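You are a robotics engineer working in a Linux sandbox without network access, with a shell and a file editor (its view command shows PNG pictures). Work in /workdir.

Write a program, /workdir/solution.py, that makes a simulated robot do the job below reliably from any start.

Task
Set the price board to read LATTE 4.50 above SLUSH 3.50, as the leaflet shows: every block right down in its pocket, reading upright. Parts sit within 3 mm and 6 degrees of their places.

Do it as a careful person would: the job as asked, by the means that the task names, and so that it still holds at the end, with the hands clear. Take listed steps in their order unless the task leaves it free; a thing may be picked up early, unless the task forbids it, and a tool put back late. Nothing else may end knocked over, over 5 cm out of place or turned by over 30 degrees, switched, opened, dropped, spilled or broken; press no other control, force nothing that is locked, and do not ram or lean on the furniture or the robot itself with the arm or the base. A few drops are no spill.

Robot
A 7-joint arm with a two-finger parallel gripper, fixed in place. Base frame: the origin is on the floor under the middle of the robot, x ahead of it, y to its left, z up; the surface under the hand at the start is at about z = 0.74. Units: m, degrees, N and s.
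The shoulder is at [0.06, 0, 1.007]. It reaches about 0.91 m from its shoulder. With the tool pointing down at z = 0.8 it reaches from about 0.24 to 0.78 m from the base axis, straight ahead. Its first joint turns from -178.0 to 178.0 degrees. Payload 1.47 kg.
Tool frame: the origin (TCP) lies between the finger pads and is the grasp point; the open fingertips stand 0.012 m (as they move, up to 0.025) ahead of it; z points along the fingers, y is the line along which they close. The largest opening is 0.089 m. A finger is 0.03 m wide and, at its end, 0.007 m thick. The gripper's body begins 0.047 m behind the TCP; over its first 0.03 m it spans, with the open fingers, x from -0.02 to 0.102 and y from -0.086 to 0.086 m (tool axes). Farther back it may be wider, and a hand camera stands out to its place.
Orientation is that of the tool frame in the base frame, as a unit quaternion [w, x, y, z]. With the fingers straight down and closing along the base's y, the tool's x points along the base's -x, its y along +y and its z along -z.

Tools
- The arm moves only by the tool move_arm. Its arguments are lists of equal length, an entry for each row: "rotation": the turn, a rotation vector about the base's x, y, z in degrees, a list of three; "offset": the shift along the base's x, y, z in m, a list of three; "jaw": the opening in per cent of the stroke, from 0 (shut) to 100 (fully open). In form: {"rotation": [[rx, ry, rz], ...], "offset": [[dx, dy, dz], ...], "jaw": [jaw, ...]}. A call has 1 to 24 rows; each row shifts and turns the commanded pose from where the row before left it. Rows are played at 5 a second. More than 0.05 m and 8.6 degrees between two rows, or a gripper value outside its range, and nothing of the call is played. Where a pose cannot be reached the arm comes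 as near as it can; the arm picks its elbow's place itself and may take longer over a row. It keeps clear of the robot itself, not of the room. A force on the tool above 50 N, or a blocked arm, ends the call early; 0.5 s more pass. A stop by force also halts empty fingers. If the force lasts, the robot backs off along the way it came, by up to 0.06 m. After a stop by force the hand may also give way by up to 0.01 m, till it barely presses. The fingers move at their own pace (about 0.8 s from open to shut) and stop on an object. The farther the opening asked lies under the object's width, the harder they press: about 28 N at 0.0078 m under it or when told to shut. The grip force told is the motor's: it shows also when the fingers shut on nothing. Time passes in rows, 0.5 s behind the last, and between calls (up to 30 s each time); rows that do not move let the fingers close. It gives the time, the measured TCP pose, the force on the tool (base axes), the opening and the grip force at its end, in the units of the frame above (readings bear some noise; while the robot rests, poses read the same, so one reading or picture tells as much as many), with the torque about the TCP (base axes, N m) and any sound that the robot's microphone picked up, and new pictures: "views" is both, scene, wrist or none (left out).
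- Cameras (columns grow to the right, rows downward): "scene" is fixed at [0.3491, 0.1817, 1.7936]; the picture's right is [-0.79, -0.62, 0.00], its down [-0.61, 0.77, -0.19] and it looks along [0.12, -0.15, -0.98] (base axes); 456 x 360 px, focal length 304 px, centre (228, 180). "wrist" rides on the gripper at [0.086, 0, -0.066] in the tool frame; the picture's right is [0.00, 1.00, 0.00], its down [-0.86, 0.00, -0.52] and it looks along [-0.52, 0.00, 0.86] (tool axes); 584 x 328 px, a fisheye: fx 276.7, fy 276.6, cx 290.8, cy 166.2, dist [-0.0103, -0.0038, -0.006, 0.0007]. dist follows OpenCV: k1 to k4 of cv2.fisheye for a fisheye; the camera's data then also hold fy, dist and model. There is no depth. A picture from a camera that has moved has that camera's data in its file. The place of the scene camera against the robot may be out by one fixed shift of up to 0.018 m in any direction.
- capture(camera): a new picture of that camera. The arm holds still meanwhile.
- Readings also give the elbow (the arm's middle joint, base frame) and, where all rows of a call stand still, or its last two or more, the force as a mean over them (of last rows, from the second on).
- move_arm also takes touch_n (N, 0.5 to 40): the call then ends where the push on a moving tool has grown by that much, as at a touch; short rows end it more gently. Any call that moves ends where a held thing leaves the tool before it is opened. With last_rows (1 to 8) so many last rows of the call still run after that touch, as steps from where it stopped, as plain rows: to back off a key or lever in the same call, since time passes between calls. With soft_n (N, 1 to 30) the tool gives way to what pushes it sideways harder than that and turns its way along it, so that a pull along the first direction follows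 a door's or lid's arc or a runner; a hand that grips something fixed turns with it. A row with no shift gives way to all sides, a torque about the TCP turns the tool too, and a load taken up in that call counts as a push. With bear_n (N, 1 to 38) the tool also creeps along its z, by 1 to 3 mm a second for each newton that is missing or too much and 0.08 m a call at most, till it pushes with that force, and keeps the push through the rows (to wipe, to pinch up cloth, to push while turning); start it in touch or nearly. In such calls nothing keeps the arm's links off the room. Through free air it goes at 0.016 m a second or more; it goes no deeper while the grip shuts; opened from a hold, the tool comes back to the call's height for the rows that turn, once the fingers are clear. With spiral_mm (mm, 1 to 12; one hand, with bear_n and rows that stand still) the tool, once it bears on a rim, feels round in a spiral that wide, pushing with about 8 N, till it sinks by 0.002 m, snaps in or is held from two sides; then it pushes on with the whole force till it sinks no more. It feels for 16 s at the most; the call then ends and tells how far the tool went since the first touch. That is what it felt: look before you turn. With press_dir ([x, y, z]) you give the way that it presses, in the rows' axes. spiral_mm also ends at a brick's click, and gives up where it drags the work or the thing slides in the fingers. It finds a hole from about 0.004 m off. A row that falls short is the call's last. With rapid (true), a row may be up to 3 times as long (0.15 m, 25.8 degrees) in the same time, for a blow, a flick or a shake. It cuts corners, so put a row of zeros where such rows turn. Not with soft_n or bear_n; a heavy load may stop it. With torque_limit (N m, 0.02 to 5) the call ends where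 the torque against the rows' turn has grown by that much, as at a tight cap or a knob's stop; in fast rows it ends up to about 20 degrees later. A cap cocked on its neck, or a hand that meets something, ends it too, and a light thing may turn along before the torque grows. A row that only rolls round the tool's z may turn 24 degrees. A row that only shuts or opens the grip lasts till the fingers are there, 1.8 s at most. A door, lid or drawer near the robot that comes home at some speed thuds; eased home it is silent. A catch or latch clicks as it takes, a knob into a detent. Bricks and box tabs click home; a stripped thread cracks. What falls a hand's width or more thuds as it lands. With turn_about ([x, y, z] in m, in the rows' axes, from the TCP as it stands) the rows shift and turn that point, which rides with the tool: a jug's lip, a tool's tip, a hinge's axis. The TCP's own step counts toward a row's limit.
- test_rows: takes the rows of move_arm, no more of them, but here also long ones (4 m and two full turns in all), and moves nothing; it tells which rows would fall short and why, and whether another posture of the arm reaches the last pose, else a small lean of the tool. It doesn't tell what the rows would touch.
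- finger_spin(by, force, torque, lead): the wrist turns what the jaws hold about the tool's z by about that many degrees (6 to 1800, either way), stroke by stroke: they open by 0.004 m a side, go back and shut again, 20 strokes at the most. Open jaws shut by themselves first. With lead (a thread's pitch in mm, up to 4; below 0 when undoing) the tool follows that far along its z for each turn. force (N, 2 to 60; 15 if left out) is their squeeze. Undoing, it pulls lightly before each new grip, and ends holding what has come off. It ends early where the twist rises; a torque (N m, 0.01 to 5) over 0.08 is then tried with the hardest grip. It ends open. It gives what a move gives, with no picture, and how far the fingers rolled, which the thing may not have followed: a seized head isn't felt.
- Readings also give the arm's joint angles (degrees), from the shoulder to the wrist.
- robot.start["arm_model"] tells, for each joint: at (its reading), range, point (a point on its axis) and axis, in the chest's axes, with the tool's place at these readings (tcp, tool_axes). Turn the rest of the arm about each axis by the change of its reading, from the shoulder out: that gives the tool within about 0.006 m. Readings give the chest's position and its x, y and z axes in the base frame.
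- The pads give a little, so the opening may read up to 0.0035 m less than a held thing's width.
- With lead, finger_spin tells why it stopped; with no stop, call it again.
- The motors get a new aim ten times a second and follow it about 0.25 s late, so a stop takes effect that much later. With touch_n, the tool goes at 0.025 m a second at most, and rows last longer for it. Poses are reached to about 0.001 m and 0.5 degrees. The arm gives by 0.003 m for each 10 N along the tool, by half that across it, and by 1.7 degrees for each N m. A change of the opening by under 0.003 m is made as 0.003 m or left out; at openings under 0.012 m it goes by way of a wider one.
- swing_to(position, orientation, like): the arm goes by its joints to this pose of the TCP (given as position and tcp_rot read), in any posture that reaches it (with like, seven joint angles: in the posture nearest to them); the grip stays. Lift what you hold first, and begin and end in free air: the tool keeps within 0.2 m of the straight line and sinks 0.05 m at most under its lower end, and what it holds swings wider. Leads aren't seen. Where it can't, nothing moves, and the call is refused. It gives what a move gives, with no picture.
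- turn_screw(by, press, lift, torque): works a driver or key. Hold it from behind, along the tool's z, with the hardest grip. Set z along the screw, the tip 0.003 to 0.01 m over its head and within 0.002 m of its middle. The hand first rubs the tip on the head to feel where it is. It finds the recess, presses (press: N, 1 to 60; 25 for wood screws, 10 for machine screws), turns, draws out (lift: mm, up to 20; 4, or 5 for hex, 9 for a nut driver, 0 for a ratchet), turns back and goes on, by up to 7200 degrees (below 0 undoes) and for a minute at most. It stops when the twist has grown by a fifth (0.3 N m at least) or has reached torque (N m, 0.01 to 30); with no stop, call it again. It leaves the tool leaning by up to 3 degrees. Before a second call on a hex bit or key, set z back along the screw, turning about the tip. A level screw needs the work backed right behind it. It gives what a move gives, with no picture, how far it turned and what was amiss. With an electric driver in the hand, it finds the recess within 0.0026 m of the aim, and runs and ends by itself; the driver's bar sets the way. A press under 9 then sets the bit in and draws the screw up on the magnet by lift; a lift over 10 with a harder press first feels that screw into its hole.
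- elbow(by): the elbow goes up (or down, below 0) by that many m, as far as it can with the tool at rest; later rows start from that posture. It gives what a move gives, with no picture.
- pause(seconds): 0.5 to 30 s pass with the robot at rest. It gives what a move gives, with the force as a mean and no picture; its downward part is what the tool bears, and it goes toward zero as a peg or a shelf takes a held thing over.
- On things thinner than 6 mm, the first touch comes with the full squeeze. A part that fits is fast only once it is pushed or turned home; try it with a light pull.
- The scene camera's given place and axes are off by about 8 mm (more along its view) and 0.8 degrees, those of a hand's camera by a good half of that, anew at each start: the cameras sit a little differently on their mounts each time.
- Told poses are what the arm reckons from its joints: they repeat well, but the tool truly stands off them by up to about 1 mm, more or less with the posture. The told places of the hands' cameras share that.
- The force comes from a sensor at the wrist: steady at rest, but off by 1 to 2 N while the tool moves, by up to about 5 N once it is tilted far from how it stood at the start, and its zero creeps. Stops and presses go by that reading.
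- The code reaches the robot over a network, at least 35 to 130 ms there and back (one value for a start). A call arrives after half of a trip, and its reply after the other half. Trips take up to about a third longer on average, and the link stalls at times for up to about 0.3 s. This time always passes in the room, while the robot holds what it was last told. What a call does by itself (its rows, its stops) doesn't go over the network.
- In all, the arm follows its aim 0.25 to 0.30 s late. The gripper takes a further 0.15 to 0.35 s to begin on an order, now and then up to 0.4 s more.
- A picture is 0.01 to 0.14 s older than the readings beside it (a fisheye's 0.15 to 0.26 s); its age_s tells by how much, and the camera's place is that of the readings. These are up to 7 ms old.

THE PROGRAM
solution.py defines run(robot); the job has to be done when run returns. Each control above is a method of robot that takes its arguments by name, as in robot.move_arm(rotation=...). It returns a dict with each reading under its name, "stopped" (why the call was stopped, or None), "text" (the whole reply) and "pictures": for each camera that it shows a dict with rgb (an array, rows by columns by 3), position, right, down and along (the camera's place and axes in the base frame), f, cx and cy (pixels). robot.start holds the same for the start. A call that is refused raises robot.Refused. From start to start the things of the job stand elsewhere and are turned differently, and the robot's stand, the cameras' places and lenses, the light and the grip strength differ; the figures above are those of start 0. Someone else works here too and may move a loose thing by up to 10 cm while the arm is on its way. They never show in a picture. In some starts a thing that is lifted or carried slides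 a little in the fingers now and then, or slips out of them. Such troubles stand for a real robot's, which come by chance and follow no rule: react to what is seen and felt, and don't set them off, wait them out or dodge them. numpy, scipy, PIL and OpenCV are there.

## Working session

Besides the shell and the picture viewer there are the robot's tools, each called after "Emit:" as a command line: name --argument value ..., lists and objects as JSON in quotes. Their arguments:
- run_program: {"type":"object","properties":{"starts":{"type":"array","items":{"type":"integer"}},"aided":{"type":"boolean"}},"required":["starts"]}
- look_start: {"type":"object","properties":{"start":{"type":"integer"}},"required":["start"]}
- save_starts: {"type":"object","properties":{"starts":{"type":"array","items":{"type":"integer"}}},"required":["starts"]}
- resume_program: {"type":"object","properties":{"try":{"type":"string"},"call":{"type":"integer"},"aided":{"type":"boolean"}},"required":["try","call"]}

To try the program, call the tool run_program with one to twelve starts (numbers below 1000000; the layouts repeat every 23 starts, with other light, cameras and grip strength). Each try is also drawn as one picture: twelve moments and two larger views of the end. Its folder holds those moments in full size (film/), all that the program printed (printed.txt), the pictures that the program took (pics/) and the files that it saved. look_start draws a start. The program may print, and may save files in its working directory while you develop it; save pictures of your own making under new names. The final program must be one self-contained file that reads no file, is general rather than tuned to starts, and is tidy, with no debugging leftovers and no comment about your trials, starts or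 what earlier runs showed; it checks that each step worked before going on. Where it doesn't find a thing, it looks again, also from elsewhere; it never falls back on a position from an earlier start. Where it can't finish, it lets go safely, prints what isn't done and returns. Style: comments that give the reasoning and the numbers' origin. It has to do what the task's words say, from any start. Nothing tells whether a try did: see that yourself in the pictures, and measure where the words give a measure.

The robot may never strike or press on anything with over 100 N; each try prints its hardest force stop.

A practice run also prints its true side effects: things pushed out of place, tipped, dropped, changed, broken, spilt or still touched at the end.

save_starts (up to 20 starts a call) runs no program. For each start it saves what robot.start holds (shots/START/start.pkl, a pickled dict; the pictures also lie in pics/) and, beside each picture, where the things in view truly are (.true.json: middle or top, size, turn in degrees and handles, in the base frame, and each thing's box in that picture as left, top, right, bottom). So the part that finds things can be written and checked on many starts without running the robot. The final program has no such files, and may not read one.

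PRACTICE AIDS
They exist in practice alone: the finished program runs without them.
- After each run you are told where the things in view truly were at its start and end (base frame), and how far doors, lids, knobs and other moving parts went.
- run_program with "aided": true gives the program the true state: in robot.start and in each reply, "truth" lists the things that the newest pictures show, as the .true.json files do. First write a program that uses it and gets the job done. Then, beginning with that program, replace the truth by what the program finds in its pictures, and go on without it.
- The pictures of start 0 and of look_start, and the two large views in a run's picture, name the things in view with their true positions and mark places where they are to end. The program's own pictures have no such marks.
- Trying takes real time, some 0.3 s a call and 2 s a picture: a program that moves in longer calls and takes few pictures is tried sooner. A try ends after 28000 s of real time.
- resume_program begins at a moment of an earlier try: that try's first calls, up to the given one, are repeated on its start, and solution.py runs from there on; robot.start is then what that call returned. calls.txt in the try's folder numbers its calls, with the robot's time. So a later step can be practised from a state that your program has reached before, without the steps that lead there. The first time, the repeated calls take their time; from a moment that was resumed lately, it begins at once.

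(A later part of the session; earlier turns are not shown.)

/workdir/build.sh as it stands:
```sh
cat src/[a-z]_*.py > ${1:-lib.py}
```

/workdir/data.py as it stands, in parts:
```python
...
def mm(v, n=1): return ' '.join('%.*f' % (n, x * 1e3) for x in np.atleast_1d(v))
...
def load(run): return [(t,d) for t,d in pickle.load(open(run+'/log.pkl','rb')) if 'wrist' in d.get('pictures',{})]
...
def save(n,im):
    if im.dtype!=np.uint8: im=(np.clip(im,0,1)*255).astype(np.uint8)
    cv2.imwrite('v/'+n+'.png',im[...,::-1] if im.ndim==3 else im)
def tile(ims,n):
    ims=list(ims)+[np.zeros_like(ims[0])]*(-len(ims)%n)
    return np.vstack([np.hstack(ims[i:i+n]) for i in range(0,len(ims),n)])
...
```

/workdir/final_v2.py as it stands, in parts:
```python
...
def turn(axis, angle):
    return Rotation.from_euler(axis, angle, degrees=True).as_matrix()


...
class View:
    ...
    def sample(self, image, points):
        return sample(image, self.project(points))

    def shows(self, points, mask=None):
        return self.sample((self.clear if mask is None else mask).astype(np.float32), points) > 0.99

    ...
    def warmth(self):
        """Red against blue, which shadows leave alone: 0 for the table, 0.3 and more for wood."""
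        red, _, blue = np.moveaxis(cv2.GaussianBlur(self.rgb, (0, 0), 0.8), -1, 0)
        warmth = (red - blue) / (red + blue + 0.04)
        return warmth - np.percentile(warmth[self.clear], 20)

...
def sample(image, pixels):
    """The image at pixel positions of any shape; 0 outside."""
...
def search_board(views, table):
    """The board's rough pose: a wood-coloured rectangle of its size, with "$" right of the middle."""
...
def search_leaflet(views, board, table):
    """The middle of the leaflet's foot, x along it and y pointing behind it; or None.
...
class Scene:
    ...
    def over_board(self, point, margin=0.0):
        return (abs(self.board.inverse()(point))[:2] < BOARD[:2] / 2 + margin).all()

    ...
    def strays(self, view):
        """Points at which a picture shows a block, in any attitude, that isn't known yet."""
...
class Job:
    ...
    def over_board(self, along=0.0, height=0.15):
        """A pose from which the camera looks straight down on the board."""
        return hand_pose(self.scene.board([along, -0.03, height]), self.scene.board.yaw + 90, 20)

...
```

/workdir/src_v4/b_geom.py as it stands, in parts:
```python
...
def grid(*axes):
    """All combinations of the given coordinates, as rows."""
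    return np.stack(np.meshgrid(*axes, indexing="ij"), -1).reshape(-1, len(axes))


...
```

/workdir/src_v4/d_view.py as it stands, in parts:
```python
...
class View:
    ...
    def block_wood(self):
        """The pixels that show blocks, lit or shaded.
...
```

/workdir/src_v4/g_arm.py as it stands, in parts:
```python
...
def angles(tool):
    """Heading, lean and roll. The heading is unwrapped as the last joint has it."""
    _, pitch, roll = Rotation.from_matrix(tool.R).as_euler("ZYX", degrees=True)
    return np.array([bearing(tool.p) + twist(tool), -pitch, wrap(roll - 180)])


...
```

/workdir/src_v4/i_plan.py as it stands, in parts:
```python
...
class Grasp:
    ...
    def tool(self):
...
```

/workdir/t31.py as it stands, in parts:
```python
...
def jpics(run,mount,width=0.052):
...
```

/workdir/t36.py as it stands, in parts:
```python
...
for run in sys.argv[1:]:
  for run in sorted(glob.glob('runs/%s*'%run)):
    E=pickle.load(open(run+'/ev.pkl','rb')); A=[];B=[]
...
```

Emit:
run_program --starts '[44,45,1041,2300,4601,6902]' --aided false

```text
start 44: the program ran to its end; ended at 825 s after 471 calls; force stops 0; side effects: none; picture: runs/028_start44/film.png
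truly, at the start (base frame, m): price board middle [0.547, 0.036, 0.751], turned -81.0 degrees; letter block middle [0.748, 0.254, 0.749], turned -84.0 degrees; letter block middle [0.46, -0.205, 0.749], turned -75.0 degrees; letter block middle [0.775, -0.262, 0.749], turned -153.0 degrees; letter block middle [0.578, -0.29, 0.749], turned -82.0 degrees; letter block middle [0.591, 0.282, 0.749], turned -66.0 degrees; number block middle [0.55, -0.217, 0.749], turned -63.0 degrees; number block middle [0.726, 0.114, 0.749], turned 173.0 degrees; number block middle [0.735, 0.353, 0.749], turned 141.0 degrees; letter block middle [0.428, -0.306, 0.749], turned -145.0 degrees; letter block middle [0.6, 0.34, 0.749], turned -84.0 degrees; letter block middle [0.699, -0.071, 0.749], turned 7.0 degrees; letter block middle [0.387, 0.36, 0.749], turned -98.0 degrees; letter block middle [0.7, -0.167, 0.749], turned -160.0 degrees; number block middle [0.724, 0.202, 0.749], turned 97.0 degrees; number block middle [0.502, 0.289, 0.749], turned -88.0 degrees
truly, at the end (base frame, m): price board middle [0.54, 0.035, 0.751], turned -81.0 degrees; letter block middle [0.495, 0.153, 0.764], turned -82.0 degrees; letter block middle [0.563, 0.164, 0.764], turned -81.0 degrees; letter block middle [0.575, 0.083, 0.764], turned -82.0 degrees; letter block middle [0.569, 0.123, 0.764], turned -82.0 degrees; letter block middle [0.581, 0.042, 0.764], turned -81.0 degrees; number block middle [0.592, -0.028, 0.764], turned -81.0 degrees; number block middle [0.533, -0.091, 0.764], turned -81.0 degrees; number block middle [0.539, -0.131, 0.764], turned -81.0 degrees; letter block middle [0.508, 0.072, 0.764], turned -82.0 degrees; letter block middle [0.556, 0.204, 0.764],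 turned -82.0 degrees; letter block middle [0.502, 0.113, 0.764], turned -82.0 degrees; letter block middle [0.489, 0.194, 0.764], turned -82.0 degrees; letter block middle [0.514, 0.032, 0.764], turned -81.0 degrees; number block middle [0.525, -0.038, 0.764], turned -81.0 degrees; number block middle [0.6, -0.081, 0.764], turned -81.0 degrees
Looking again: the block slipped out of the fingers.
Done: the board reads LATTE 4.50 above SLUSH 3.50.

start 45: the program ran to its end; ended at 717 s after 424 calls; force stops 0; side effects: none; picture: runs/028_start45/film.png
truly, at the start (base frame, m): price board middle [0.55, -0.001, 0.751], turned -85.0 degrees; letter block middle [0.67, 0.253, 0.749], turned -103.0 degrees; letter block middle [0.423, -0.27, 0.749], turned -59.0 degrees; letter block middle [0.731, -0.241, 0.749], turned 173.0 degrees; letter block middle [0.517, -0.258, 0.749], turned -60.0 degrees; letter block middle [0.597, 0.237, 0.749], turned -73.0 degrees; number block middle [0.595, -0.291, 0.749], turned 94.0 degrees; number block middle [0.694, 0.065, 0.749], turned -179.0 degrees; number block middle [0.629, 0.398, 0.749], turned -140.0 degrees; letter block middle [0.522, -0.334, 0.749], turned -164.0 degrees; letter block middle [0.594, 0.302, 0.749], turned -75.0 degrees; letter block middle [0.698, -0.162, 0.749], turned -86.0 degrees; letter block middle [0.388, 0.237, 0.749], turned -35.0 degrees; letter block middle [0.667, -0.276, 0.749], turned 170.0 degrees; number block middle [0.695, 0.118, 0.749], turned -89.0 degrees; number block middle [0.52, 0.266, 0.749], turned -84.0 degrees
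truly, at the end (base frame, m): price board middle [0.544, -0.001, 0.751], turned -85.0 degrees; letter block middle [0.57, 0.167, 0.764], turned -85.0 degrees; letter block middle [0.574, 0.126, 0.764], turned -85.0 degrees; letter block middle [0.578, 0.085, 0.764], turned -84.0 degrees; letter block middle [0.582, 0.044, 0.764], turned -85.0 degrees; letter block middle [0.586, 0.004, 0.764], turned -84.0 degrees; number block middle [0.593, -0.067, 0.764], turned -84.0 degrees; number block middle [0.53, -0.126, 0.764], turned -85.0 degrees; number block middle [0.602, -0.161, 0.764], turned -85.0 degrees; letter block middle [0.503, 0.16, 0.764], turned -84.0 degrees; letter block middle [0.507, 0.12, 0.764], turned -84.0 degrees; letter block middle [0.511, 0.079, 0.764], turned -85.0 degrees; letter block middle [0.514, 0.038, 0.764], turned -84.0 degrees; letter block middle [0.518, -0.003, 0.764], turned -84.0 degrees; number block middle [0.525, -0.074, 0.764], turned -85.0 degrees; number block middle [0.598, -0.12, 0.764], turned -85.0 degrees
Looking again: the fingers didn't get the block S.
Done: the board reads LATTE 4.50 above SLUSH 3.50.

start 1041: the program ran to its end; ended at 1163 s after 614 calls; force stops 0; side effects: none; picture: runs/028_start1041/film.png
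truly, at the start (base frame, m): price board middle [0.556, 0.203, 0.751], turned 89.0 degrees; letter block middle [0.697, 0.425, 0.749], turned -103.0 degrees; letter block middle [0.418, 0.027, 0.749], turned -73.0 degrees; letter block middle [0.729, -0.067, 0.749], turned -172.0 degrees; letter block middle [0.714, -0.149, 0.749], turned -86.0 degrees; letter block middle [0.637, 0.449, 0.749], turned -70.0 degrees; number block middle [0.575, -0.101, 0.749], turned -71.0 degrees; number block middle [0.677, 0.251, 0.749], turned -160.0 degrees; number block middle [0.747, 0.518, 0.749], turned 168.0 degrees; letter block middle [0.585, -0.041, 0.749], turned -153.0 degrees; letter block middle [0.621, 0.557, 0.749], turned -107.0 degrees; letter block middle [0.682, 0.042, 0.749], turned 26.0 degrees; letter block middle [0.428, 0.448, 0.749], turned -45.0 degrees; letter block middle [0.644, -0.091, 0.749], turned 171.0 degrees; number block middle [0.688, 0.351, 0.749], turned -71.0 degrees; number block middle [0.547, 0.477, 0.749], turned -66.0 degrees
truly, at the end (base frame, m): price board middle [0.552, 0.202, 0.751], turned 89.0 degrees; letter block middle [0.576, 0.078, 0.764], turned 89.0 degrees; letter block middle [0.508, 0.08, 0.764], turned 89.0 degrees; letter block middle [0.509, 0.121, 0.764], turned 89.0 degrees; letter block middle [0.51, 0.162, 0.764], turned 89.0 degrees; letter block middle [0.51, 0.203, 0.764], turned 89.0 degrees; number block middle [0.512, 0.274, 0.764], turned 89.0 degrees; number block middle [0.581, 0.325, 0.764], turned 89.0 degrees; number block middle [0.582, 0.366, 0.764], turned 89.0 degrees; letter block middle [0.578, 0.16, 0.764], turned 89.0 degrees; letter block middle [0.507, 0.039, 0.764], turned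 89.0 degrees; letter block middle [0.577, 0.119, 0.764], turned 89.0 degrees; letter block middle [0.575, 0.037, 0.764], turned 88.0 degrees; letter block middle [0.578, 0.201, 0.764], turned 89.0 degrees; number block middle [0.58, 0.272, 0.764], turned 89.0 degrees; number block middle [0.513, 0.327, 0.764], turned 89.0 degrees
Looking again: the fingers didn't get the block S.
Looking again: the fingers didn't get the block 0.
Done: the board reads LATTE 4.50 above SLUSH 3.50.

start 2300: the program ran to its end; ended at 787 s after 452 calls; force stops 0; side effects: none; picture: runs/028_start2300/film.png
truly, at the start (base frame, m): price board middle [0.597, 0.089, 0.751], turned -90.0 degrees; letter block middle [0.747, 0.346, 0.749], turned -116.0 degrees; letter block middle [0.525, -0.15, 0.749], turned -114.0 degrees; letter block middle [0.728, -0.229, 0.749], turned 143.0 degrees; letter block middle [0.612, -0.257, 0.749], turned -86.0 degrees; letter block middle [0.64, 0.356, 0.749], turned -72.0 degrees; number block middle [0.595, -0.173, 0.749], turned -86.0 degrees; number block middle [0.752, 0.162, 0.749], turned 151.0 degrees; number block middle [0.715, 0.414, 0.749], turned 141.0 degrees; letter block middle [0.396, -0.145, 0.749], turned -46.0 degrees; letter block middle [0.646, 0.426, 0.749], turned -93.0 degrees; letter block middle [0.748, -0.078, 0.749], turned -11.0 degrees; letter block middle [0.475, 0.366, 0.749], turned -84.0 degrees; letter block middle [0.665, -0.162, 0.749], turned -138.0 degrees; number block middle [0.754, 0.226, 0.749], turned 140.0 degrees; number block middle [0.467, 0.221, 0.749], turned 32.0 degrees
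truly, at the end (base frame, m): price board middle [0.594, 0.088, 0.751], turned -90.0 degrees; letter block middle [0.568, 0.212, 0.764], turned -90.0 degrees; letter block middle [0.636, 0.212, 0.764], turned -90.0 degrees; letter block middle [0.636, 0.171, 0.764], turned -90.0 degrees; letter block middle [0.636, 0.13, 0.764], turned -90.0 degrees; letter block middle [0.636, 0.089, 0.764], turned -90.0 degrees; number block middle [0.636, 0.018, 0.764], turned -90.0 degrees; number block middle [0.568, -0.035, 0.764], turned -90.0 degrees; number block middle [0.568, -0.076, 0.764], turned -89.0 degrees; letter block middle [0.568, 0.253, 0.764], turned -90.0 degrees; letter block middle [0.636, 0.253, 0.764], turned -90.0 degrees; letter block middle [0.568, 0.171, 0.764], turned -90.0 degrees; letter block middle [0.568, 0.13, 0.764], turned -90.0 degrees; letter block middle [0.568, 0.089, 0.764], turned -90.0 degrees; number block middle [0.568, 0.018, 0.764], turned -90.0 degrees; number block middle [0.636, -0.035, 0.764], turned -90.0 degrees
Looking again: the fingers didn't get the block S.
Done: the board reads LATTE 4.50 above SLUSH 3.50.

start 4601: the program ran to its end; ended at 817 s after 470 calls; force stops 0; side effects: none; picture: runs/028_start4601/film.png
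truly, at the start (base frame, m): price board middle [0.59, 0.184, 0.751], turned -90.0 degrees; letter block middle [0.734, 0.403, 0.749], turned -62.0 degrees; letter block middle [0.453, 0.061, 0.749], turned -101.0 degrees; letter block middle [0.733, -0.131, 0.749], turned 180.0 degrees; letter block middle [0.633, -0.179, 0.749], turned -103.0 degrees; letter block middle [0.63, 0.45, 0.749], turned -57.0 degrees; number block middle [0.542, -0.068, 0.749], turned -87.0 degrees; number block middle [0.709, 0.239, 0.749], turned -171.0 degrees; number block middle [0.725, 0.506, 0.749], turned -179.0 degrees; letter block middle [0.656, -0.076, 0.749], turned -177.0 degrees; letter block middle [0.674, 0.558, 0.749], turned -106.0 degrees; letter block middle [0.757, 0.046, 0.749], turned -9.0 degrees; letter block middle [0.49, 0.426, 0.749], turned -61.0 degrees; letter block middle [0.734, -0.053, 0.749], turned -176.0 degrees; number block middle [0.743, 0.309, 0.749], turned -106.0 degrees; number block middle [0.55, 0.422, 0.749], turned -89.0 degrees
truly, at the end (base frame, m): price board middle [0.585, 0.184, 0.751], turned -91.0 degrees; letter block middle [0.629, 0.348, 0.764], turned -91.0 degrees; letter block middle [0.628, 0.307, 0.764], turned -91.0 degrees; letter block middle [0.628, 0.266, 0.764], turned -91.0 degrees; letter block middle [0.628, 0.225, 0.764], turned -91.0 degrees; letter block middle [0.627, 0.184, 0.764], turned -91.0 degrees; number block middle [0.626, 0.113, 0.764], turned -91.0 degrees; number block middle [0.626, 0.06, 0.764], turned -91.0 degrees; number block middle [0.558, 0.019, 0.764], turned -91.0 degrees; letter block middle [0.56, 0.348, 0.764], turned -91.0 degrees; letter block middle [0.56, 0.308, 0.764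], turned -90.0 degrees; letter block middle [0.56, 0.266, 0.764], turned -91.0 degrees; letter block middle [0.559, 0.225, 0.764], turned -90.0 degrees; letter block middle [0.559, 0.185, 0.764], turned -91.0 degrees; number block middle [0.558, 0.113, 0.764], turned -90.0 degrees; number block middle [0.558, 0.06, 0.764], turned -90.0 degrees
Done: the board reads LATTE 4.50 above SLUSH 3.50.

start 6902: the program ran to its end; ended at 772 s after 437 calls; force stops 0; side effects: none; picture: runs/028_start6902/film.png
truly, at the start (base frame, m): price board middle [0.559, 0.002, 0.751], turned -95.0 degrees; letter block middle [0.767, 0.164, 0.749], turned -92.0 degrees; letter block middle [0.404, -0.218, 0.749], turned -49.0 degrees; letter block middle [0.666, -0.378, 0.749], turned 166.0 degrees; letter block middle [0.577, -0.308, 0.749], turned -97.0 degrees; letter block middle [0.624, 0.241, 0.749], turned -66.0 degrees; number block middle [0.53, -0.246, 0.749], turned 0.0 degrees; number block middle [0.724, 0.067, 0.749], turned -147.0 degrees; number block middle [0.658, 0.34, 0.749], turned 135.0 degrees; letter block middle [0.515, -0.376, 0.749], turned -160.0 degrees; letter block middle [0.694, 0.217, 0.749], turned -121.0 degrees; letter block middle [0.703, -0.117, 0.749], turned -1.0 degrees; letter block middle [0.531, 0.318, 0.749], turned -67.0 degrees; letter block middle [0.651, -0.254, 0.749], turned 170.0 degrees; number block middle [0.704, 0.145, 0.749], turned -92.0 degrees; number block middle [0.402, 0.203, 0.749], turned -137.0 degrees
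truly, at the end (base frame, m): price board middle [0.557, 0.002, 0.751], turned -95.0 degrees; letter block middle [0.541, 0.128, 0.764], turned -95.0 degrees; letter block middle [0.609, 0.122, 0.764], turned -95.0 degrees; letter block middle [0.605, 0.081, 0.764], turned -95.0 degrees; letter block middle [0.602, 0.04, 0.764], turned -95.0 degrees; letter block middle [0.599, -0.001, 0.764], turned -95.0 degrees; number block middle [0.592, -0.071, 0.764], turned -95.0 degrees; number block middle [0.52, -0.118, 0.764], turned -95.0 degrees; number block middle [0.584, -0.165, 0.764], turned -95.0 degrees; letter block middle [0.545, 0.169, 0.764], turned -95.0 degrees; letter block middle [0.613, 0.163, 0.764], turned -95.0 degrees; letter block middle [0.538, 0.087, 0.764], turned -95.0 degrees; letter block middle [0.534, 0.046, 0.764], turned -96.0 degrees; letter block middle [0.531, 0.005, 0.764], turned -96.0 degrees; number block middle [0.525, -0.066, 0.764], turned -94.0 degrees; number block middle [0.588, -0.124, 0.764], turned -95.0 degrees
Looking again: the fingers didn't get the block H.
Done: the board reads LATTE 4.50 above SLUSH 3.50.
```

```bash
cd /workdir && cat > t37.py <<'E'
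from t31 import *
run=glob.glob('runs/%s*'%sys.argv[1])[0]
T={int(l.split()[0]):float(l.split()[1]) for l in open(run+'/calls.txt') if l[0].isdigit()}
out=[]
for n,v in jpics(run,I):
    a=angles(v.tool); out.append('%s:%s h%d%s'%(n,mm(v.tool.p,0).replace(' ',','),a[0],' l%d'%a[1] if abs(a[1])>3 else ''))
print(' | '.join(out))
E
python3 t37.py 028_start1041
```

```text
000:415,78,1068 h179 | 006:357,297,970 h44 l24 | 008:478,36,970 h4 l25 | 011:404,-240,971 h-34 l24 | 013:562,-290,969 h-30 l42 | 016:638,50,971 h4 l41 | 018:504,373,969 h40 l42 | 024:536,200,862 h0 | 027:536,199,883 h79 | 030:536,200,882 h0 l29 | 032:536,201,854 h-80 l24 | 035:537,200,883 h-80 | 037:646,-92,818 h-99 | 040:647,-91,818 h-9 | 043:646,-92,818 h80 | 045:646,-91,819 h-9 | 052:607,201,820 h-91 | 055:607,203,796 h-91 | 065:582,201,834 h-91 | 071:580,202,834 h-91 | 074:729,-67,818 h7 | 080:489,122,821 h-91 | 083:490,122,795 h-91 | 092:512,121,834 h-91 | 098:511,121,833 h-91 | 101:585,-41,817 h26 | 108:587,202,912 h178 l19 | 112:577,-100,820 h-71 | 118:492,276,820 h88 | 120:492,274,795 h88 | 130:514,274,833 h89 | 135:513,273,833 h88 | 137:549,479,818 h113 | 145:492,327,821 h-91 | 147:493,329,795 h-91 | 156:515,327,832 h-90 | 161:515,327,832 h-91 | 164:714,-150,817 h-86 | 170:486,163,821 h88 | 173:489,161,796 h88 | 180:511,161,834 h88 | 186:510,160,834 h88 | 188:418,29,819 h-73 | 194:489,80,821 h89 | 196:487,79,796 h89 | 203:511,78,833 h89 | 208:509,78,833 h89 | 210:429,447,817 h133 | 217:603,36,821 h-91 | 219:603,38,795 h-91 | 228:578,39,833 h-91 | 233:577,39,833 h-91 | 235:684,115,818 h-76 | 239:684,115,818 h103 | 242:684,115,818 h-76 | 248:494,369,821 h88 | 250:493,369,796 h88 | 257:515,368,834 h88 | 262:514,368,833 h88 | 265:498,-24,818 h-62 | 270:459,-27,819 h-49 | 276:459,-28,818 h41 | 281:604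,160,820 h-90 | 283:605,161,795 h-91 | 292:579,160,834 h-91 | 297:578,160,833 h-91 | 299:682,43,819 h-63 | 304:659,-41,819 h-49 | 310:659,-42,818 h40 | 315:603,118,821 h88 | 317:604,119,795 h88 | 325:578,119,834 h88 | 330:577,119,833 h88 | 332:678,250,818 h109 | 337:675,176,819 h61 | 343:675,176,818 h150 | 348:608,323,821 h88 | 350:607,326,795 h88 | 358:582,327,838 h88 | 364:581,327,837 h88 | 366:629,447,818 h20 l9 | 371:520,443,819 h43 l9 | 376:520,445,818 h-46 | 382:487,204,820 h88 | 384:488,204,795 h88 | 392:510,201,833 h88 | 398:510,201,833 h88 | 400:678,347,819 h18 l10 | 405:674,176,818 h16 l10 | 410:676,177,819 h-74 | 413:676,177,819 h104 | 420:606,271,820 h-90 | 422:605,273,796 h-91 | 429:580,271,834 h-91 | 434:580,271,833 h-91 | 438:614,540,817 h72 l20 | 443:521,441,817 h88 l19 | 448:521,445,818 h88 | 454:484,39,820 h-91 | 456:486,40,795 h-91 | 463:508,38,833 h-90 | 468:508,39,834 h-90 | 471:692,406,817 h76 l20 | 476:521,441,815 h88 l19 | 481:520,445,818 h89 | 488:602,79,821 h-91 | 490:602,78,796 h-91 | 498:576,79,834 h-91 | 503:575,78,834 h-91 | 505:704,507,815 h11 l50 | 507:729,476,817 h65 l49 | 517:586,203,913 h178 l19 | 521:686,498,821 h-8 l40 | 523:537,364,891 h36 l19 | 525:357,297,971 h45 l25 | 528:613,160,840 h151 | 530:612,160,840 h61 | 532:612,160,840 h-28 | 534:613,160,840 h-118 | 537:616,268,840 h-109 | 539:616,267,840 h-19 | 541:616,267,841 h70 | 543:616,268,841 h160 | 545:479,36,970 h4 l25 | 547:615,154,841 h-119 | 550:616,154,841 h-29 | 552:616,153,841 h60 | 554:616,154,841 h150 | 559:618,230,840 h-112 | 561:617,231,840 h-22 | 563:619,230,841 h67 | 565:618,230,841 h157 | 568:619,275,841 h160 | 570:619,276,841 h71 | 573:619,276,841 h-18 | 575:620,275,842 h-108 | 577:403,-240,970 h-35 l24 | 579:316,-570,841 h68 | 581:316,-569,841 h-20 | 583:317,-569,841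 h-111 | 585:315,-571,841 h-200 | 591:408,-569,841 h-193 | 594:409,-569,841 h-103 | 596:409,-570,840 h-13 | 598:410,-570,841 h76 | 600:562,-290,970 h-30 l41 | 602:636,51,971 h5 l42 | 604:616,131,841 h148 | 606:615,130,841 h58 | 608:615,132,840 h-31 | 610:616,131,841 h-121 | 613:621,269,840 h-109 | 615:621,269,842 h-19 | 617:621,269,840 h70 | 620:620,269,841 h160 | 622:504,373,970 h39 l42 | 624:723,479,817 h54 l49 | 629:521,433,816 h89 l49 | 637:520,446,818 h-90 | 639:520,445,818 h0 | 641:520,444,820 h88 | 643:520,444,818 h178 | 647:520,444,818 h0 | 652:608,366,820 h-91 | 654:607,367,794 h-91 | 660:581,366,833 h-91 | 665:580,366,832 h-91 | 669:581,103,854 h178 l19 | 671:586,299,853 h178 l19
```

View /workdir/runs/028_start1041/film.png

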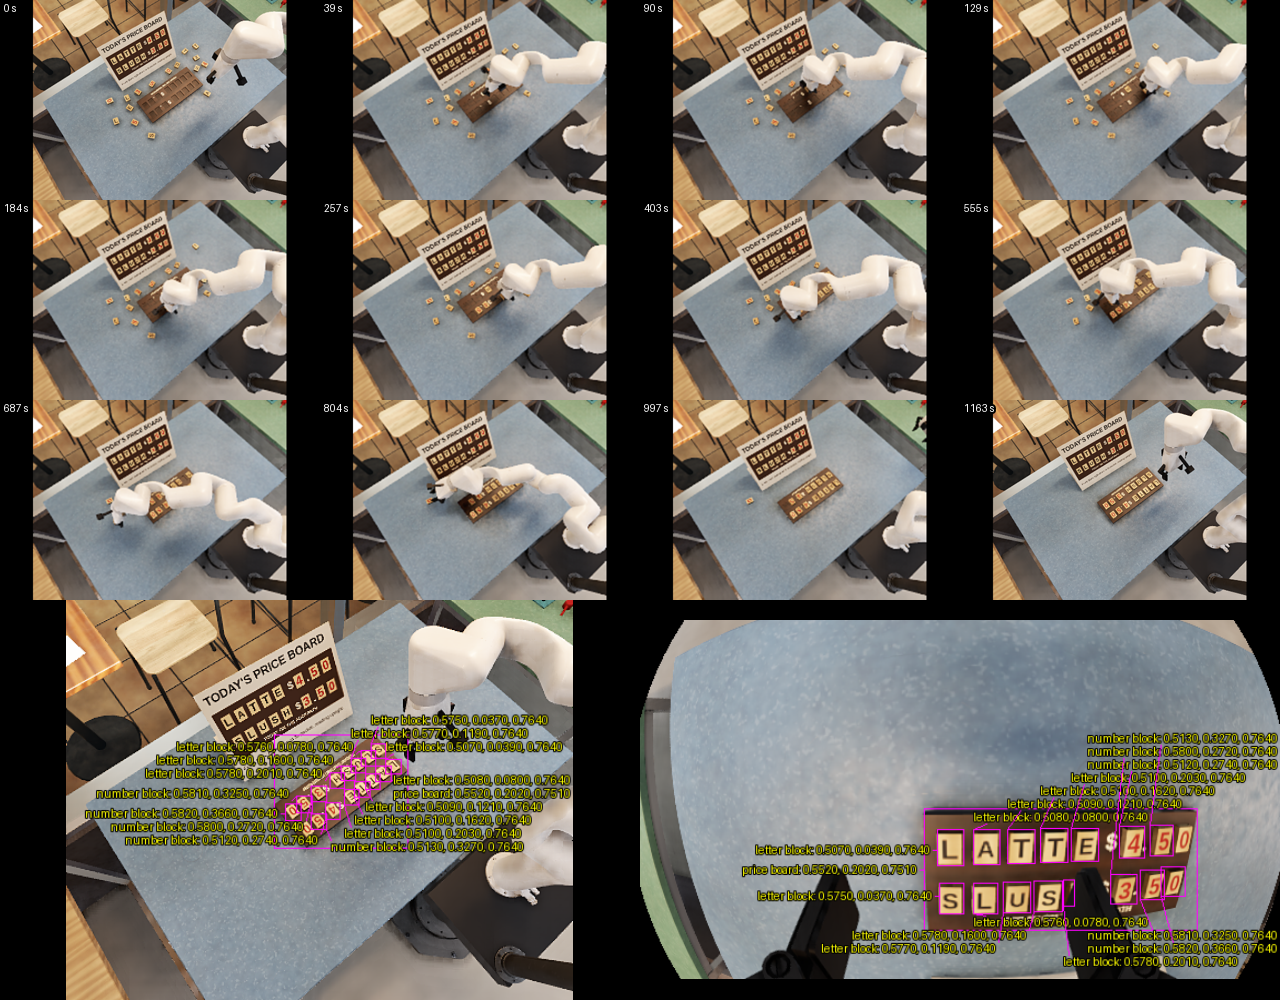

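```bash
cd /workdir && python3 - <<'E'
from data import *
ims=[]
for n in (505,507,517,521,523,525,577,579,622,624):
    im=cv2.imread('runs/028_start1041/pics/%03d_wrist.png'%n)[...,::-1].copy(); cv2.putText(im,str(n),(5,20),0,.7,(255,255,0),2); ims.append(im)
save('z',tile(ims,2))
E
sed -n '455,475p' runs/028_start1041/calls.txt
```

```text
455 804.4 s move_arm
456 807.4 s move_arm
457 810.3 s move_arm
458 811.8 s move_arm
459 813.2 s move_arm
460 814.6 s move_arm
461 816.5 s move_arm
462 821.9 s move_arm
463 822.7 s move_arm
464 823.6 s move_arm
465 829.4 s move_arm
466 833.2 s swing_to
467 837.2 s move_arm
468 838.1 s move_arm
469 840.8 s move_arm
470 841.6 s move_arm
471 844.0 s move_arm
472 844.9 s move_arm
473 849.2 s move_arm
474 850.1 s move_arm
475 853.7 s move_arm
```

View /workdir/v/z.png

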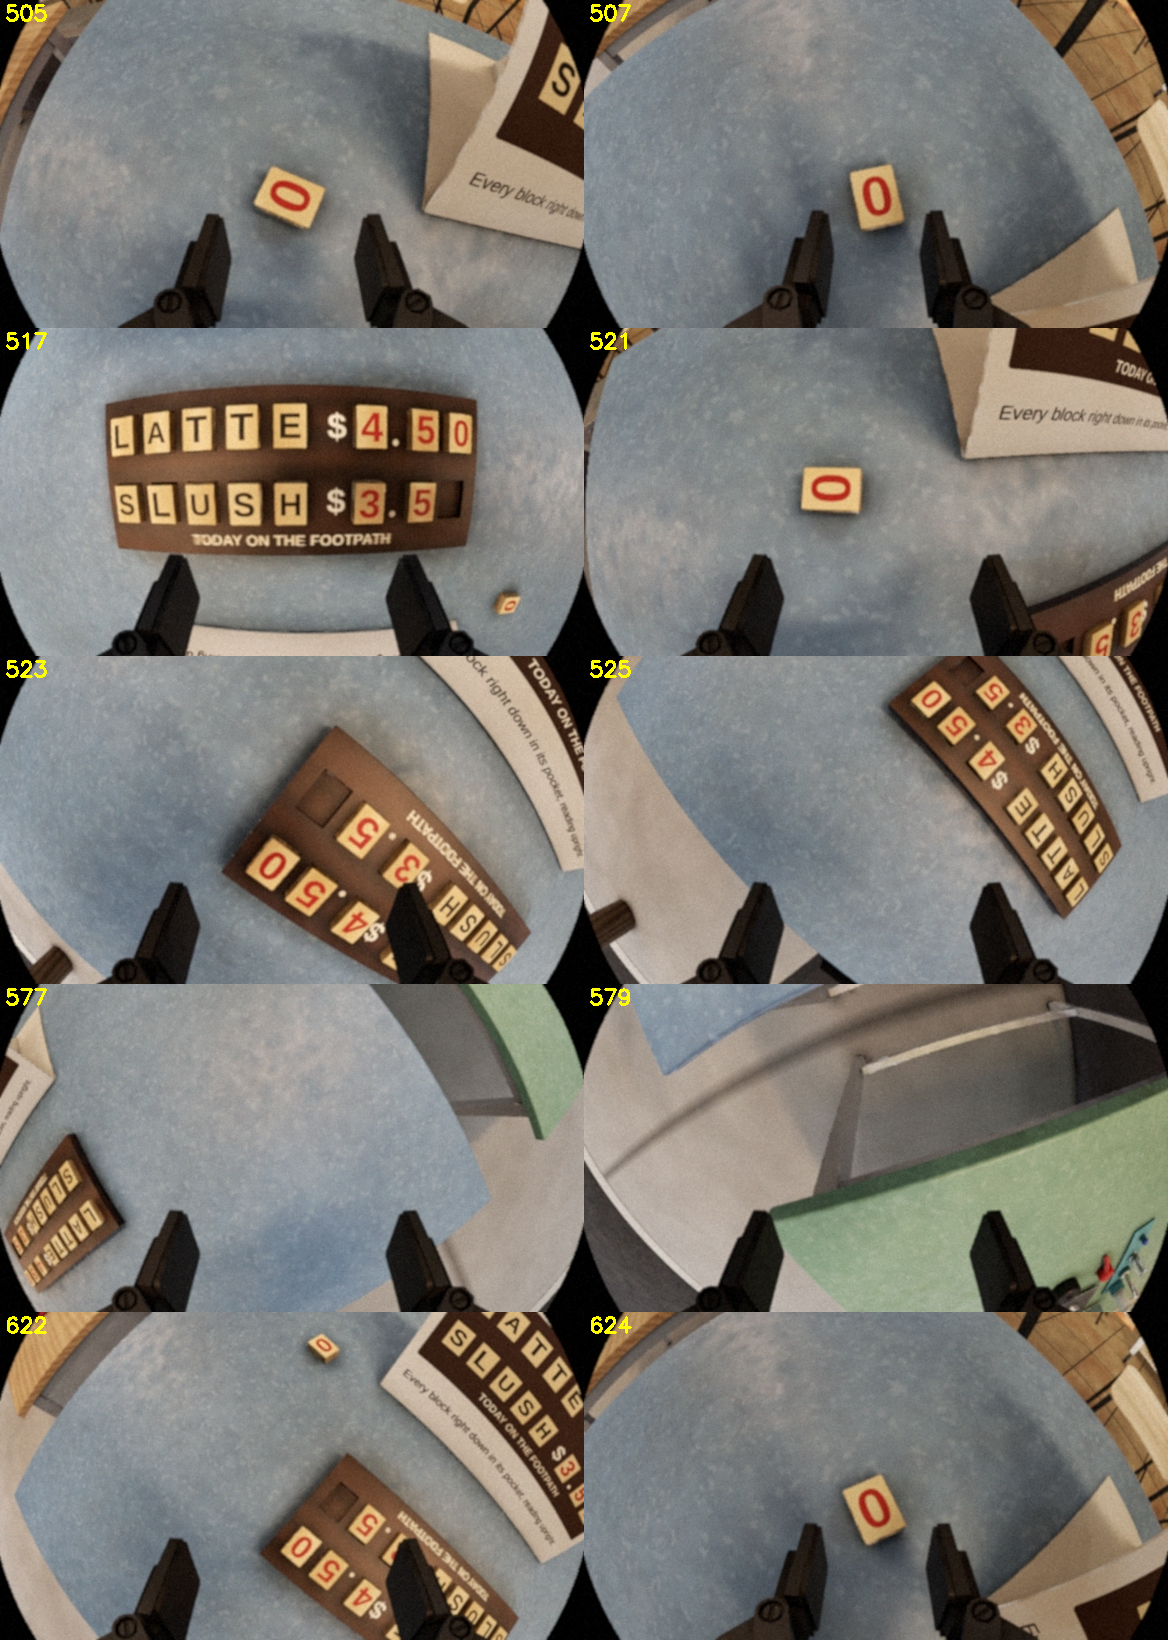

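```bash
cd /workdir && cat > solution.py <<'E'
def run(robot):
    print(robot.start['text'][:900])
    d=robot.move_arm(rotation=[[0,0,0]],offset=[[0,0,0]],jaw=[100*.012/.089],views='wrist'); print(d['text'][:900])
    d=robot.move_arm(rotation=[[0,0,0]],offset=[[0,0,0]],jaw=[100*.012/.089],views='wrist'); print(d['text'][:500])
E
```

```text
(no output)
```

Emit:
resume_program --try "028_start1041" --call 462 --aided true

```text
start 1041: the program ran to its end; ended at 825 s after 2 calls; force stops 0; side effects: none; picture: runs/029_start1041/film.png
truly, at the start (base frame, m): price board middle [0.556, 0.203, 0.751], turned 89.0 degrees; letter block middle [0.697, 0.425, 0.749], turned -103.0 degrees; letter block middle [0.418, 0.027, 0.749], turned -73.0 degrees; letter block middle [0.729, -0.067, 0.749], turned -172.0 degrees; letter block middle [0.714, -0.149, 0.749], turned -86.0 degrees; letter block middle [0.637, 0.449, 0.749], turned -70.0 degrees; number block middle [0.575, -0.101, 0.749], turned -71.0 degrees; number block middle [0.677, 0.251, 0.749], turned -160.0 degrees; number block middle [0.747, 0.518, 0.749], turned 168.0 degrees; letter block middle [0.585, -0.041, 0.749], turned -153.0 degrees; letter block middle [0.621, 0.557, 0.749], turned -107.0 degrees; letter block middle [0.682, 0.042, 0.749], turned 26.0 degrees; letter block middle [0.428, 0.448, 0.749], turned -45.0 degrees; letter block middle [0.644, -0.091, 0.749], turned 171.0 degrees; number block middle [0.688, 0.351, 0.749], turned -71.0 degrees; number block middle [0.547, 0.477, 0.749], turned -66.0 degrees
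truly, at the end (base frame, m): price board middle [0.552, 0.202, 0.751], turned 89.0 degrees; letter block middle [0.576, 0.078, 0.764], turned 89.0 degrees; letter block middle [0.508, 0.08, 0.764], turned 89.0 degrees; letter block middle [0.509, 0.121, 0.764], turned 89.0 degrees; letter block middle [0.51, 0.162, 0.764], turned 89.0 degrees; letter block middle [0.511, 0.203, 0.764], turned 89.0 degrees; number block middle [0.512, 0.274, 0.764], turned 89.0 degrees; number block middle [0.581, 0.325, 0.764], turned 89.0 degrees; number block middle [0.747, 0.518, 0.749], turned 170.0 degrees; letter block middle [0.578, 0.16, 0.764], turned 89.0 degrees; letter block middle [0.507, 0.039, 0.764], turned 89.0 degrees; letter block middle [0.577, 0.119, 0.764], turned 89.0 degrees; letter block middle [0.575, 0.037, 0.764], turned 88.0 degrees; letter block middle [0.579, 0.201, 0.764], turned 89.0 degrees; number block middle [0.58, 0.272, 0.764], turned 89.0 degrees; number block middle [0.513, 0.327, 0.764], turned 89.0 degrees
t: 821.9
position: [0.5853, 0.2024, 0.9132]
tcp_rot: [-0.173, 0.014, 0.985, 0.002]
force: [0.1, 0.8, 0.4]
torque: [-0.14, 0.0, 0.05]
width: 0.0888
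gripper_force: 0.0
joint angles: [-20.5, 62.3, 76.1, 68.4, -44.9, 102.4, -132.8]
elbow: [0.326, -0.045, 1.132]
joints allow a turn about the tool's z of: [330.0, -50.0]
chest position: [-0.0001, -0.0001, 1.0069]
chest axes: [[1.0, 0.0, 0.0], [0.0, 1.0, 0.0], [0.0, 0.0, 1.0]]
t: 823.7
position: [0.5852, 0.2024, 0.9131]
tcp_rot: [-0.173, 0.013, 0.985, 0.002]
force: [0.1, 0.6, 0.2]
mean force: [-0.01, 0.54, 0.32]
torque: [-0.11, 0.0, 0.04]
width: 0.012
gripper_force: 0.1
joint angles: [-20.4, 62.2, 76.1, 68.4, -44.9, 102.4, -133.0]
elbow: [0.326, -0.045, 1.132]
joints allow a turn about the tool's z of: [330.0, -50.0]
chest position: [-0.0001, -0.0001, 1.0069]
chest axes: [[1.0, 0.0, 0.0], [0.0, 1.0, 0.0], [0.0, 0.0, 1.0]]
t: 824.6
position: [0.5852, 0.2024, 0.913]
tcp_rot: [-0.173, 0.013, 0.985, 0.001]
force: [0.0, 0.8, 0.2]
mean force: [-0.04, 0.59, 0.3]
torque: [-0.13, -0.02, 0.05]
width: 0.012
gripper_force: 0.1
joint angles: [-20.4, 62.2, 76.1, 68.4, -44.9, 102.4, -133.0]
elbow: [0.326, -0.045, 1.132]
joints allow a turn about the tool's z of: [330.0, -50.0]
chest position: [-0.0001, -0.0001, 1.0069]
chest axes: [[1.0, 0.0, 0.0], [0.0, 1.0, 0.0], [0.0, 0.0, 1.0]]
```

```bash
cd /workdir && cat > solution.py <<'E'
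def run(robot):
    print(robot.start['text'][:330])
    d=robot.move_arm(rotation=[[0,0,0]],offset=[[0,0,0]],jaw=[100*robot.start['width']/.089],views='wrist')
    for k in range(2):
        d=robot.move_arm(rotation=[[0,0,0]],offset=[[0,0,0]],jaw=[100*.012/.089],views='wrist'); print(d['text'][:230])
E
sed -n '450,458p' runs/028_start1041/calls.txt
```

```text
450 794.5 s move_arm
451 795.3 s move_arm
452 799.9 s move_arm
453 800.7 s move_arm
454 803.6 s move_arm
455 804.4 s move_arm
456 807.4 s move_arm
457 810.3 s move_arm
458 811.8 s move_arm
```

Emit:
resume_program --try "028_start1041" --call 457 --aided true

```text
start 1041: the program ran to its end; ended at 814 s after 3 calls; force stops 0; side effects: price block is still touched; picture: runs/030_start1041/film.png
truly, at the start (base frame, m): price board middle [0.556, 0.203, 0.751], turned 89.0 degrees; letter block middle [0.697, 0.425, 0.749], turned -103.0 degrees; letter block middle [0.418, 0.027, 0.749], turned -73.0 degrees; letter block middle [0.729, -0.067, 0.749], turned -172.0 degrees; letter block middle [0.714, -0.149, 0.749], turned -86.0 degrees; letter block middle [0.637, 0.449, 0.749], turned -70.0 degrees; number block middle [0.575, -0.101, 0.749], turned -71.0 degrees; number block middle [0.677, 0.251, 0.749], turned -160.0 degrees; number block middle [0.747, 0.518, 0.749], turned 168.0 degrees; letter block middle [0.585, -0.041, 0.749], turned -153.0 degrees; letter block middle [0.621, 0.557, 0.749], turned -107.0 degrees; letter block middle [0.682, 0.042, 0.749], turned 26.0 degrees; letter block middle [0.428, 0.448, 0.749], turned -45.0 degrees; letter block middle [0.644, -0.091, 0.749], turned 171.0 degrees; number block middle [0.688, 0.351, 0.749], turned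 -71.0 degrees; number block middle [0.547, 0.477, 0.749], turned -66.0 degrees
truly, at the end (base frame, m): price board middle [0.552, 0.202, 0.751], turned 89.0 degrees; letter block middle [0.576, 0.078, 0.764], turned 89.0 degrees; letter block middle [0.508, 0.08, 0.764], turned 89.0 degrees; letter block middle [0.509, 0.121, 0.764], turned 89.0 degrees; letter block middle [0.51, 0.162, 0.764], turned 89.0 degrees; letter block middle [0.511, 0.203, 0.764], turned 89.0 degrees; number block middle [0.581, 0.325, 0.764], turned 89.0 degrees; number block middle [0.747, 0.518, 0.749], turned 169.0 degrees; letter block middle [0.578, 0.16, 0.764], turned 89.0 degrees; letter block middle [0.507, 0.039, 0.764], turned 89.0 degrees; letter block middle [0.577, 0.119, 0.764], turned 89.0 degrees; letter block middle [0.575, 0.037, 0.764], turned 88.0 degrees; letter block middle [0.579, 0.201, 0.764], turned 89.0 degrees; number block middle [0.513, 0.327, 0.764], turned 89.0 degrees; number block middle [0.514, 0.368, 0.764], turned 89.0 degrees; leaflet middle [0.842, 0.206, 0.873], turned -93.0 degrees
t: 810.3
position: [0.7368, 0.5152, 0.771]
tcp_rot: [-0.045, 0.901, 0.095, 0.42]
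force: [-0.3, 1.4, 0.5]
torque: [-0.17, 0.04, -0.15]
width: 0.0601
gripper_force: 0.0
joint angles: [42.2, 79.5, -8.3, 40.2, -45.6, 22.3, 68.8]
elbow: [0.286, 0.194, 1.009]
joints allow a turn about the tool's z of: [140.0, -250.0]
chest position: [
t: 813.1
position: [0.7366, 0.5153, 0.771]
tcp_rot: [-0.045, 0.901, 0.095, 0.42]
force: [0.1, 1.2, 0.8]
mean force: [-0.15, 1.45, 0.3]
torque: [-0.15, 0.04, -0.15]
width: 0.046
gripper_force: 28.1
joint angles: [42.2, 79.4, -8.3, 
t: 814.0
position: [0.7366, 0.5153, 0.771]
tcp_rot: [-0.045, 0.901, 0.095, 0.42]
force: [0.0, 1.4, 0.6]
mean force: [0.0, 1.43, 0.67]
torque: [-0.15, -0.02, -0.17]
width: 0.046
gripper_force: 27.1
joint angles: [42.2, 79.4, -8.3,
```

```bash
cd /workdir && cp final_v2.py solution.py && sh build.sh && cat > t38.py <<'E'
from t31 import *
import re
ring=np.array([turn('z',a)[:,0] for a in range(0,360,15)])*.05
rows=[]
for run in sorted(glob.glob('runs/023*')+glob.glob('runs/025*')+glob.glob('runs/028*')):
    V=[]
    for n,v in jpics(run,I,.089):
        if n!='000': V.append(v)
        if len(V)==6: break
    s=Scene(); s.board=search_board(V,.74); s.leaflet=search_leaflet(V,s.board,.74)
    lay=int(run.split('start')[1])%23
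    T=np.array([x['centre'] for c in('scene','wrist') for x in json.load(open(f'shots/{lay}/pics/000_{c}.true.json'))['things'] if 'block' in x['name']])
    real=[];false=[]
    for v in V:
        w=v.warmth()
        for p in s.strays(v):
            r=np.r_[p[:2],.74]+ring; sh=((v.sample(w,r)<.08)&v.shows(r)).mean()
            d=np.linalg.norm(T[:,:2]-p[:2],axis=1).min()
            if s.over_board(p,.03): continue
            (real if d<.04 else false).append((sh,p))
    print(run[5:],len(real),'lowest',['%.2f'%x for x in sorted(x for x,_ in real)[:3]],'false',' '.join('(%s):%.2f'%(mm(p[:2],0),x) for x,p in false))
E
python3 t38.py
```

```text
023_start28 34 lowest ['0.42', '0.46', '0.46'] false (740 75):0.96 (732 93):0.67
023_start31 46 lowest ['0.29', '0.29', '0.29'] false (690 -8):0.25 (703 -21):0.58 (709 -23):0.58 (712 -4):0.79 (898 -229):0.00
023_start32 44 lowest ['0.33', '0.38', '0.46'] false (654 38):0.71 (664 10):0.83 (660 0):0.75 (660 -10):0.29 (667 11):1.00 (884 -153):0.00
023_start34 38 lowest ['0.21', '0.25', '0.29'] false (699 -26):0.42 (712 -29):0.54 (717 -5):0.96 (879 -240):0.00
023_start35 43 lowest ['0.38', '0.42', '0.42'] false (657 46):0.38 (664 25):0.54 (658 11):0.50 (681 -572):1.00 (659 -6):0.29 (667 24):0.92 (877 302):0.00 (923 -165):0.00
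025_start36 43 lowest ['0.25', '0.25', '0.38'] false (681 174):0.62 (356 -566):0.71 (710 157):0.96 (695 182):0.62
025_start37 44 lowest ['0.25', '0.46', '0.46'] false (624 41):0.50 (589 -553):1.00 (656 -244):0.67 (694 145):0.83 (883 -134):0.00
025_start38 36 lowest ['0.25', '0.38', '0.58'] false (657 124):0.54 (670 100):0.58 (369 -566):0.58 (681 101):1.00 (667 128):0.46
025_start40 42 lowest ['0.50', '0.50', '0.50'] false (670 69):0.62 (678 40):0.67 (684 7):0.83 (697 -3):0.79 (692 -243):0.83 (704 41):1.00 (899 -190):0.00
025_start41 36 lowest ['0.29', '0.46', '0.46'] false (650 216):0.62 (660 40):0.54 (660 197):0.83 (318 -567):0.38 (415 -567):0.62 (669 197):0.75 (660 217):0.58
025_start42 33 lowest ['0.17', '0.42', '0.46'] false (737 129):0.88 (722 155):0.58
028_start1041 34 lowest ['0.17', '0.25', '0.33'] false (666 123):0.38 (298 -567):0.17 (375 -567):0.12 (681 111):0.67 (671 130):0.38
028_start2300 37 lowest ['0.25', '0.29', '0.33'] false (726 -22):0.33 (739 -23):0.58 (749 -3):0.79
028_start44 43 lowest ['0.33', '0.46', '0.54'] false (671 39):0.50 (674 7):0.42 (683 -17):0.33 (693 -20):0.42 (697 8):0.96
028_start45 42 lowest ['0.33', '0.38', '0.38'] false (686 -42):0.33 (695 -55):0.54 (695 -53):0.79 (696 -46):0.75 (931 -86):0.00
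028_start4601 33 lowest ['0.29', '0.29', '0.54'] false (723 160):0.96 (711 177):0.29
028_start6902 40 lowest ['0.29', '0.42', '0.46'] false (699 -22):0.88 (717 -17):0.88 (724 4):0.92
```

```bash
cd /workdir && cat > t39.py <<'E'
from t31 import *
for run in sorted(glob.glob('runs/023*')+glob.glob('runs/025*')+glob.glob('runs/028*')):
    V=[]
    for n,v in jpics(run,I,.089):
        if n!='000': V.append(v)
        if len(V)==6: break
    s=Scene(); s.board=search_board(V,.74); s.leaflet=search_leaflet(V,s.board,.74)
    W=[];G=[];T=[]
    for v in V:
        r,g,b=np.moveaxis(np.log(cv2.GaussianBlur(v.rgb,(0,0),1.2)+.05),-1,0); rg=(r-g).astype(np.float32)
        wood=v.block_wood().astype(np.float32); T.append(np.percentile(rg[v.clear],20))
        for p in s.strays(v):
            pts=p+grid(*[np.arange(-.012,.013,.002)]*2,[0.]); x=v.sample(rg,pts)[v.sample(wood,pts)>.9]
            if p[1]<-.5: G+=list(x)
            elif p[0]<.85: W+=list(x)
    print(run[5:],'table %.2f'%np.median(T),'wood',np.percentile(W,[1,5,50]).round(2),'green',np.percentile(G,[50,95,100]).round(2) if G else '')
E
python3 t39.py
```

```text
023_start28 table -0.09 wood [0.09 0.11 0.16] green 
023_start31 table -0.02 wood [0.17 0.18 0.25] green 
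023_start32 table -0.06 wood [0.01 0.03 0.14] green 
023_start34 table -0.06 wood [0.13 0.15 0.21] green 
023_start35 table -0.00 wood [0.11 0.15 0.24] green [-0.08 -0.07 -0.07]
025_start36 table -0.09 wood [0.11 0.12 0.2 ] green [-0.22 -0.11 -0.06]
025_start37 table -0.13 wood [0.07 0.08 0.13] green [-0.15 -0.13 -0.12]
025_start38 table -0.05 wood [0.11 0.12 0.18] green [-0.17 -0.03 -0.02]
025_start40 table -0.12 wood [0.07 0.08 0.14] green 
025_start41 table -0.07 wood [0.1  0.12 0.18] green [-0.2  -0.08 -0.04]
025_start42 table -0.15 wood [0.09 0.11 0.19] green 
028_start1041 table -0.05 wood [0.12 0.14 0.2 ] green [-0.17 -0.02  0.03]
028_start2300 table -0.08 wood [0.08 0.1  0.16] green 
028_start44 table -0.07 wood [0.08 0.1  0.15] green 
028_start45 table -0.02 wood [0.16 0.18 0.27] green 
028_start4601 table -0.07 wood [0.08 0.11 0.17] green 
028_start6902 table -0.05 wood [0.   0.01 0.13] green 
```

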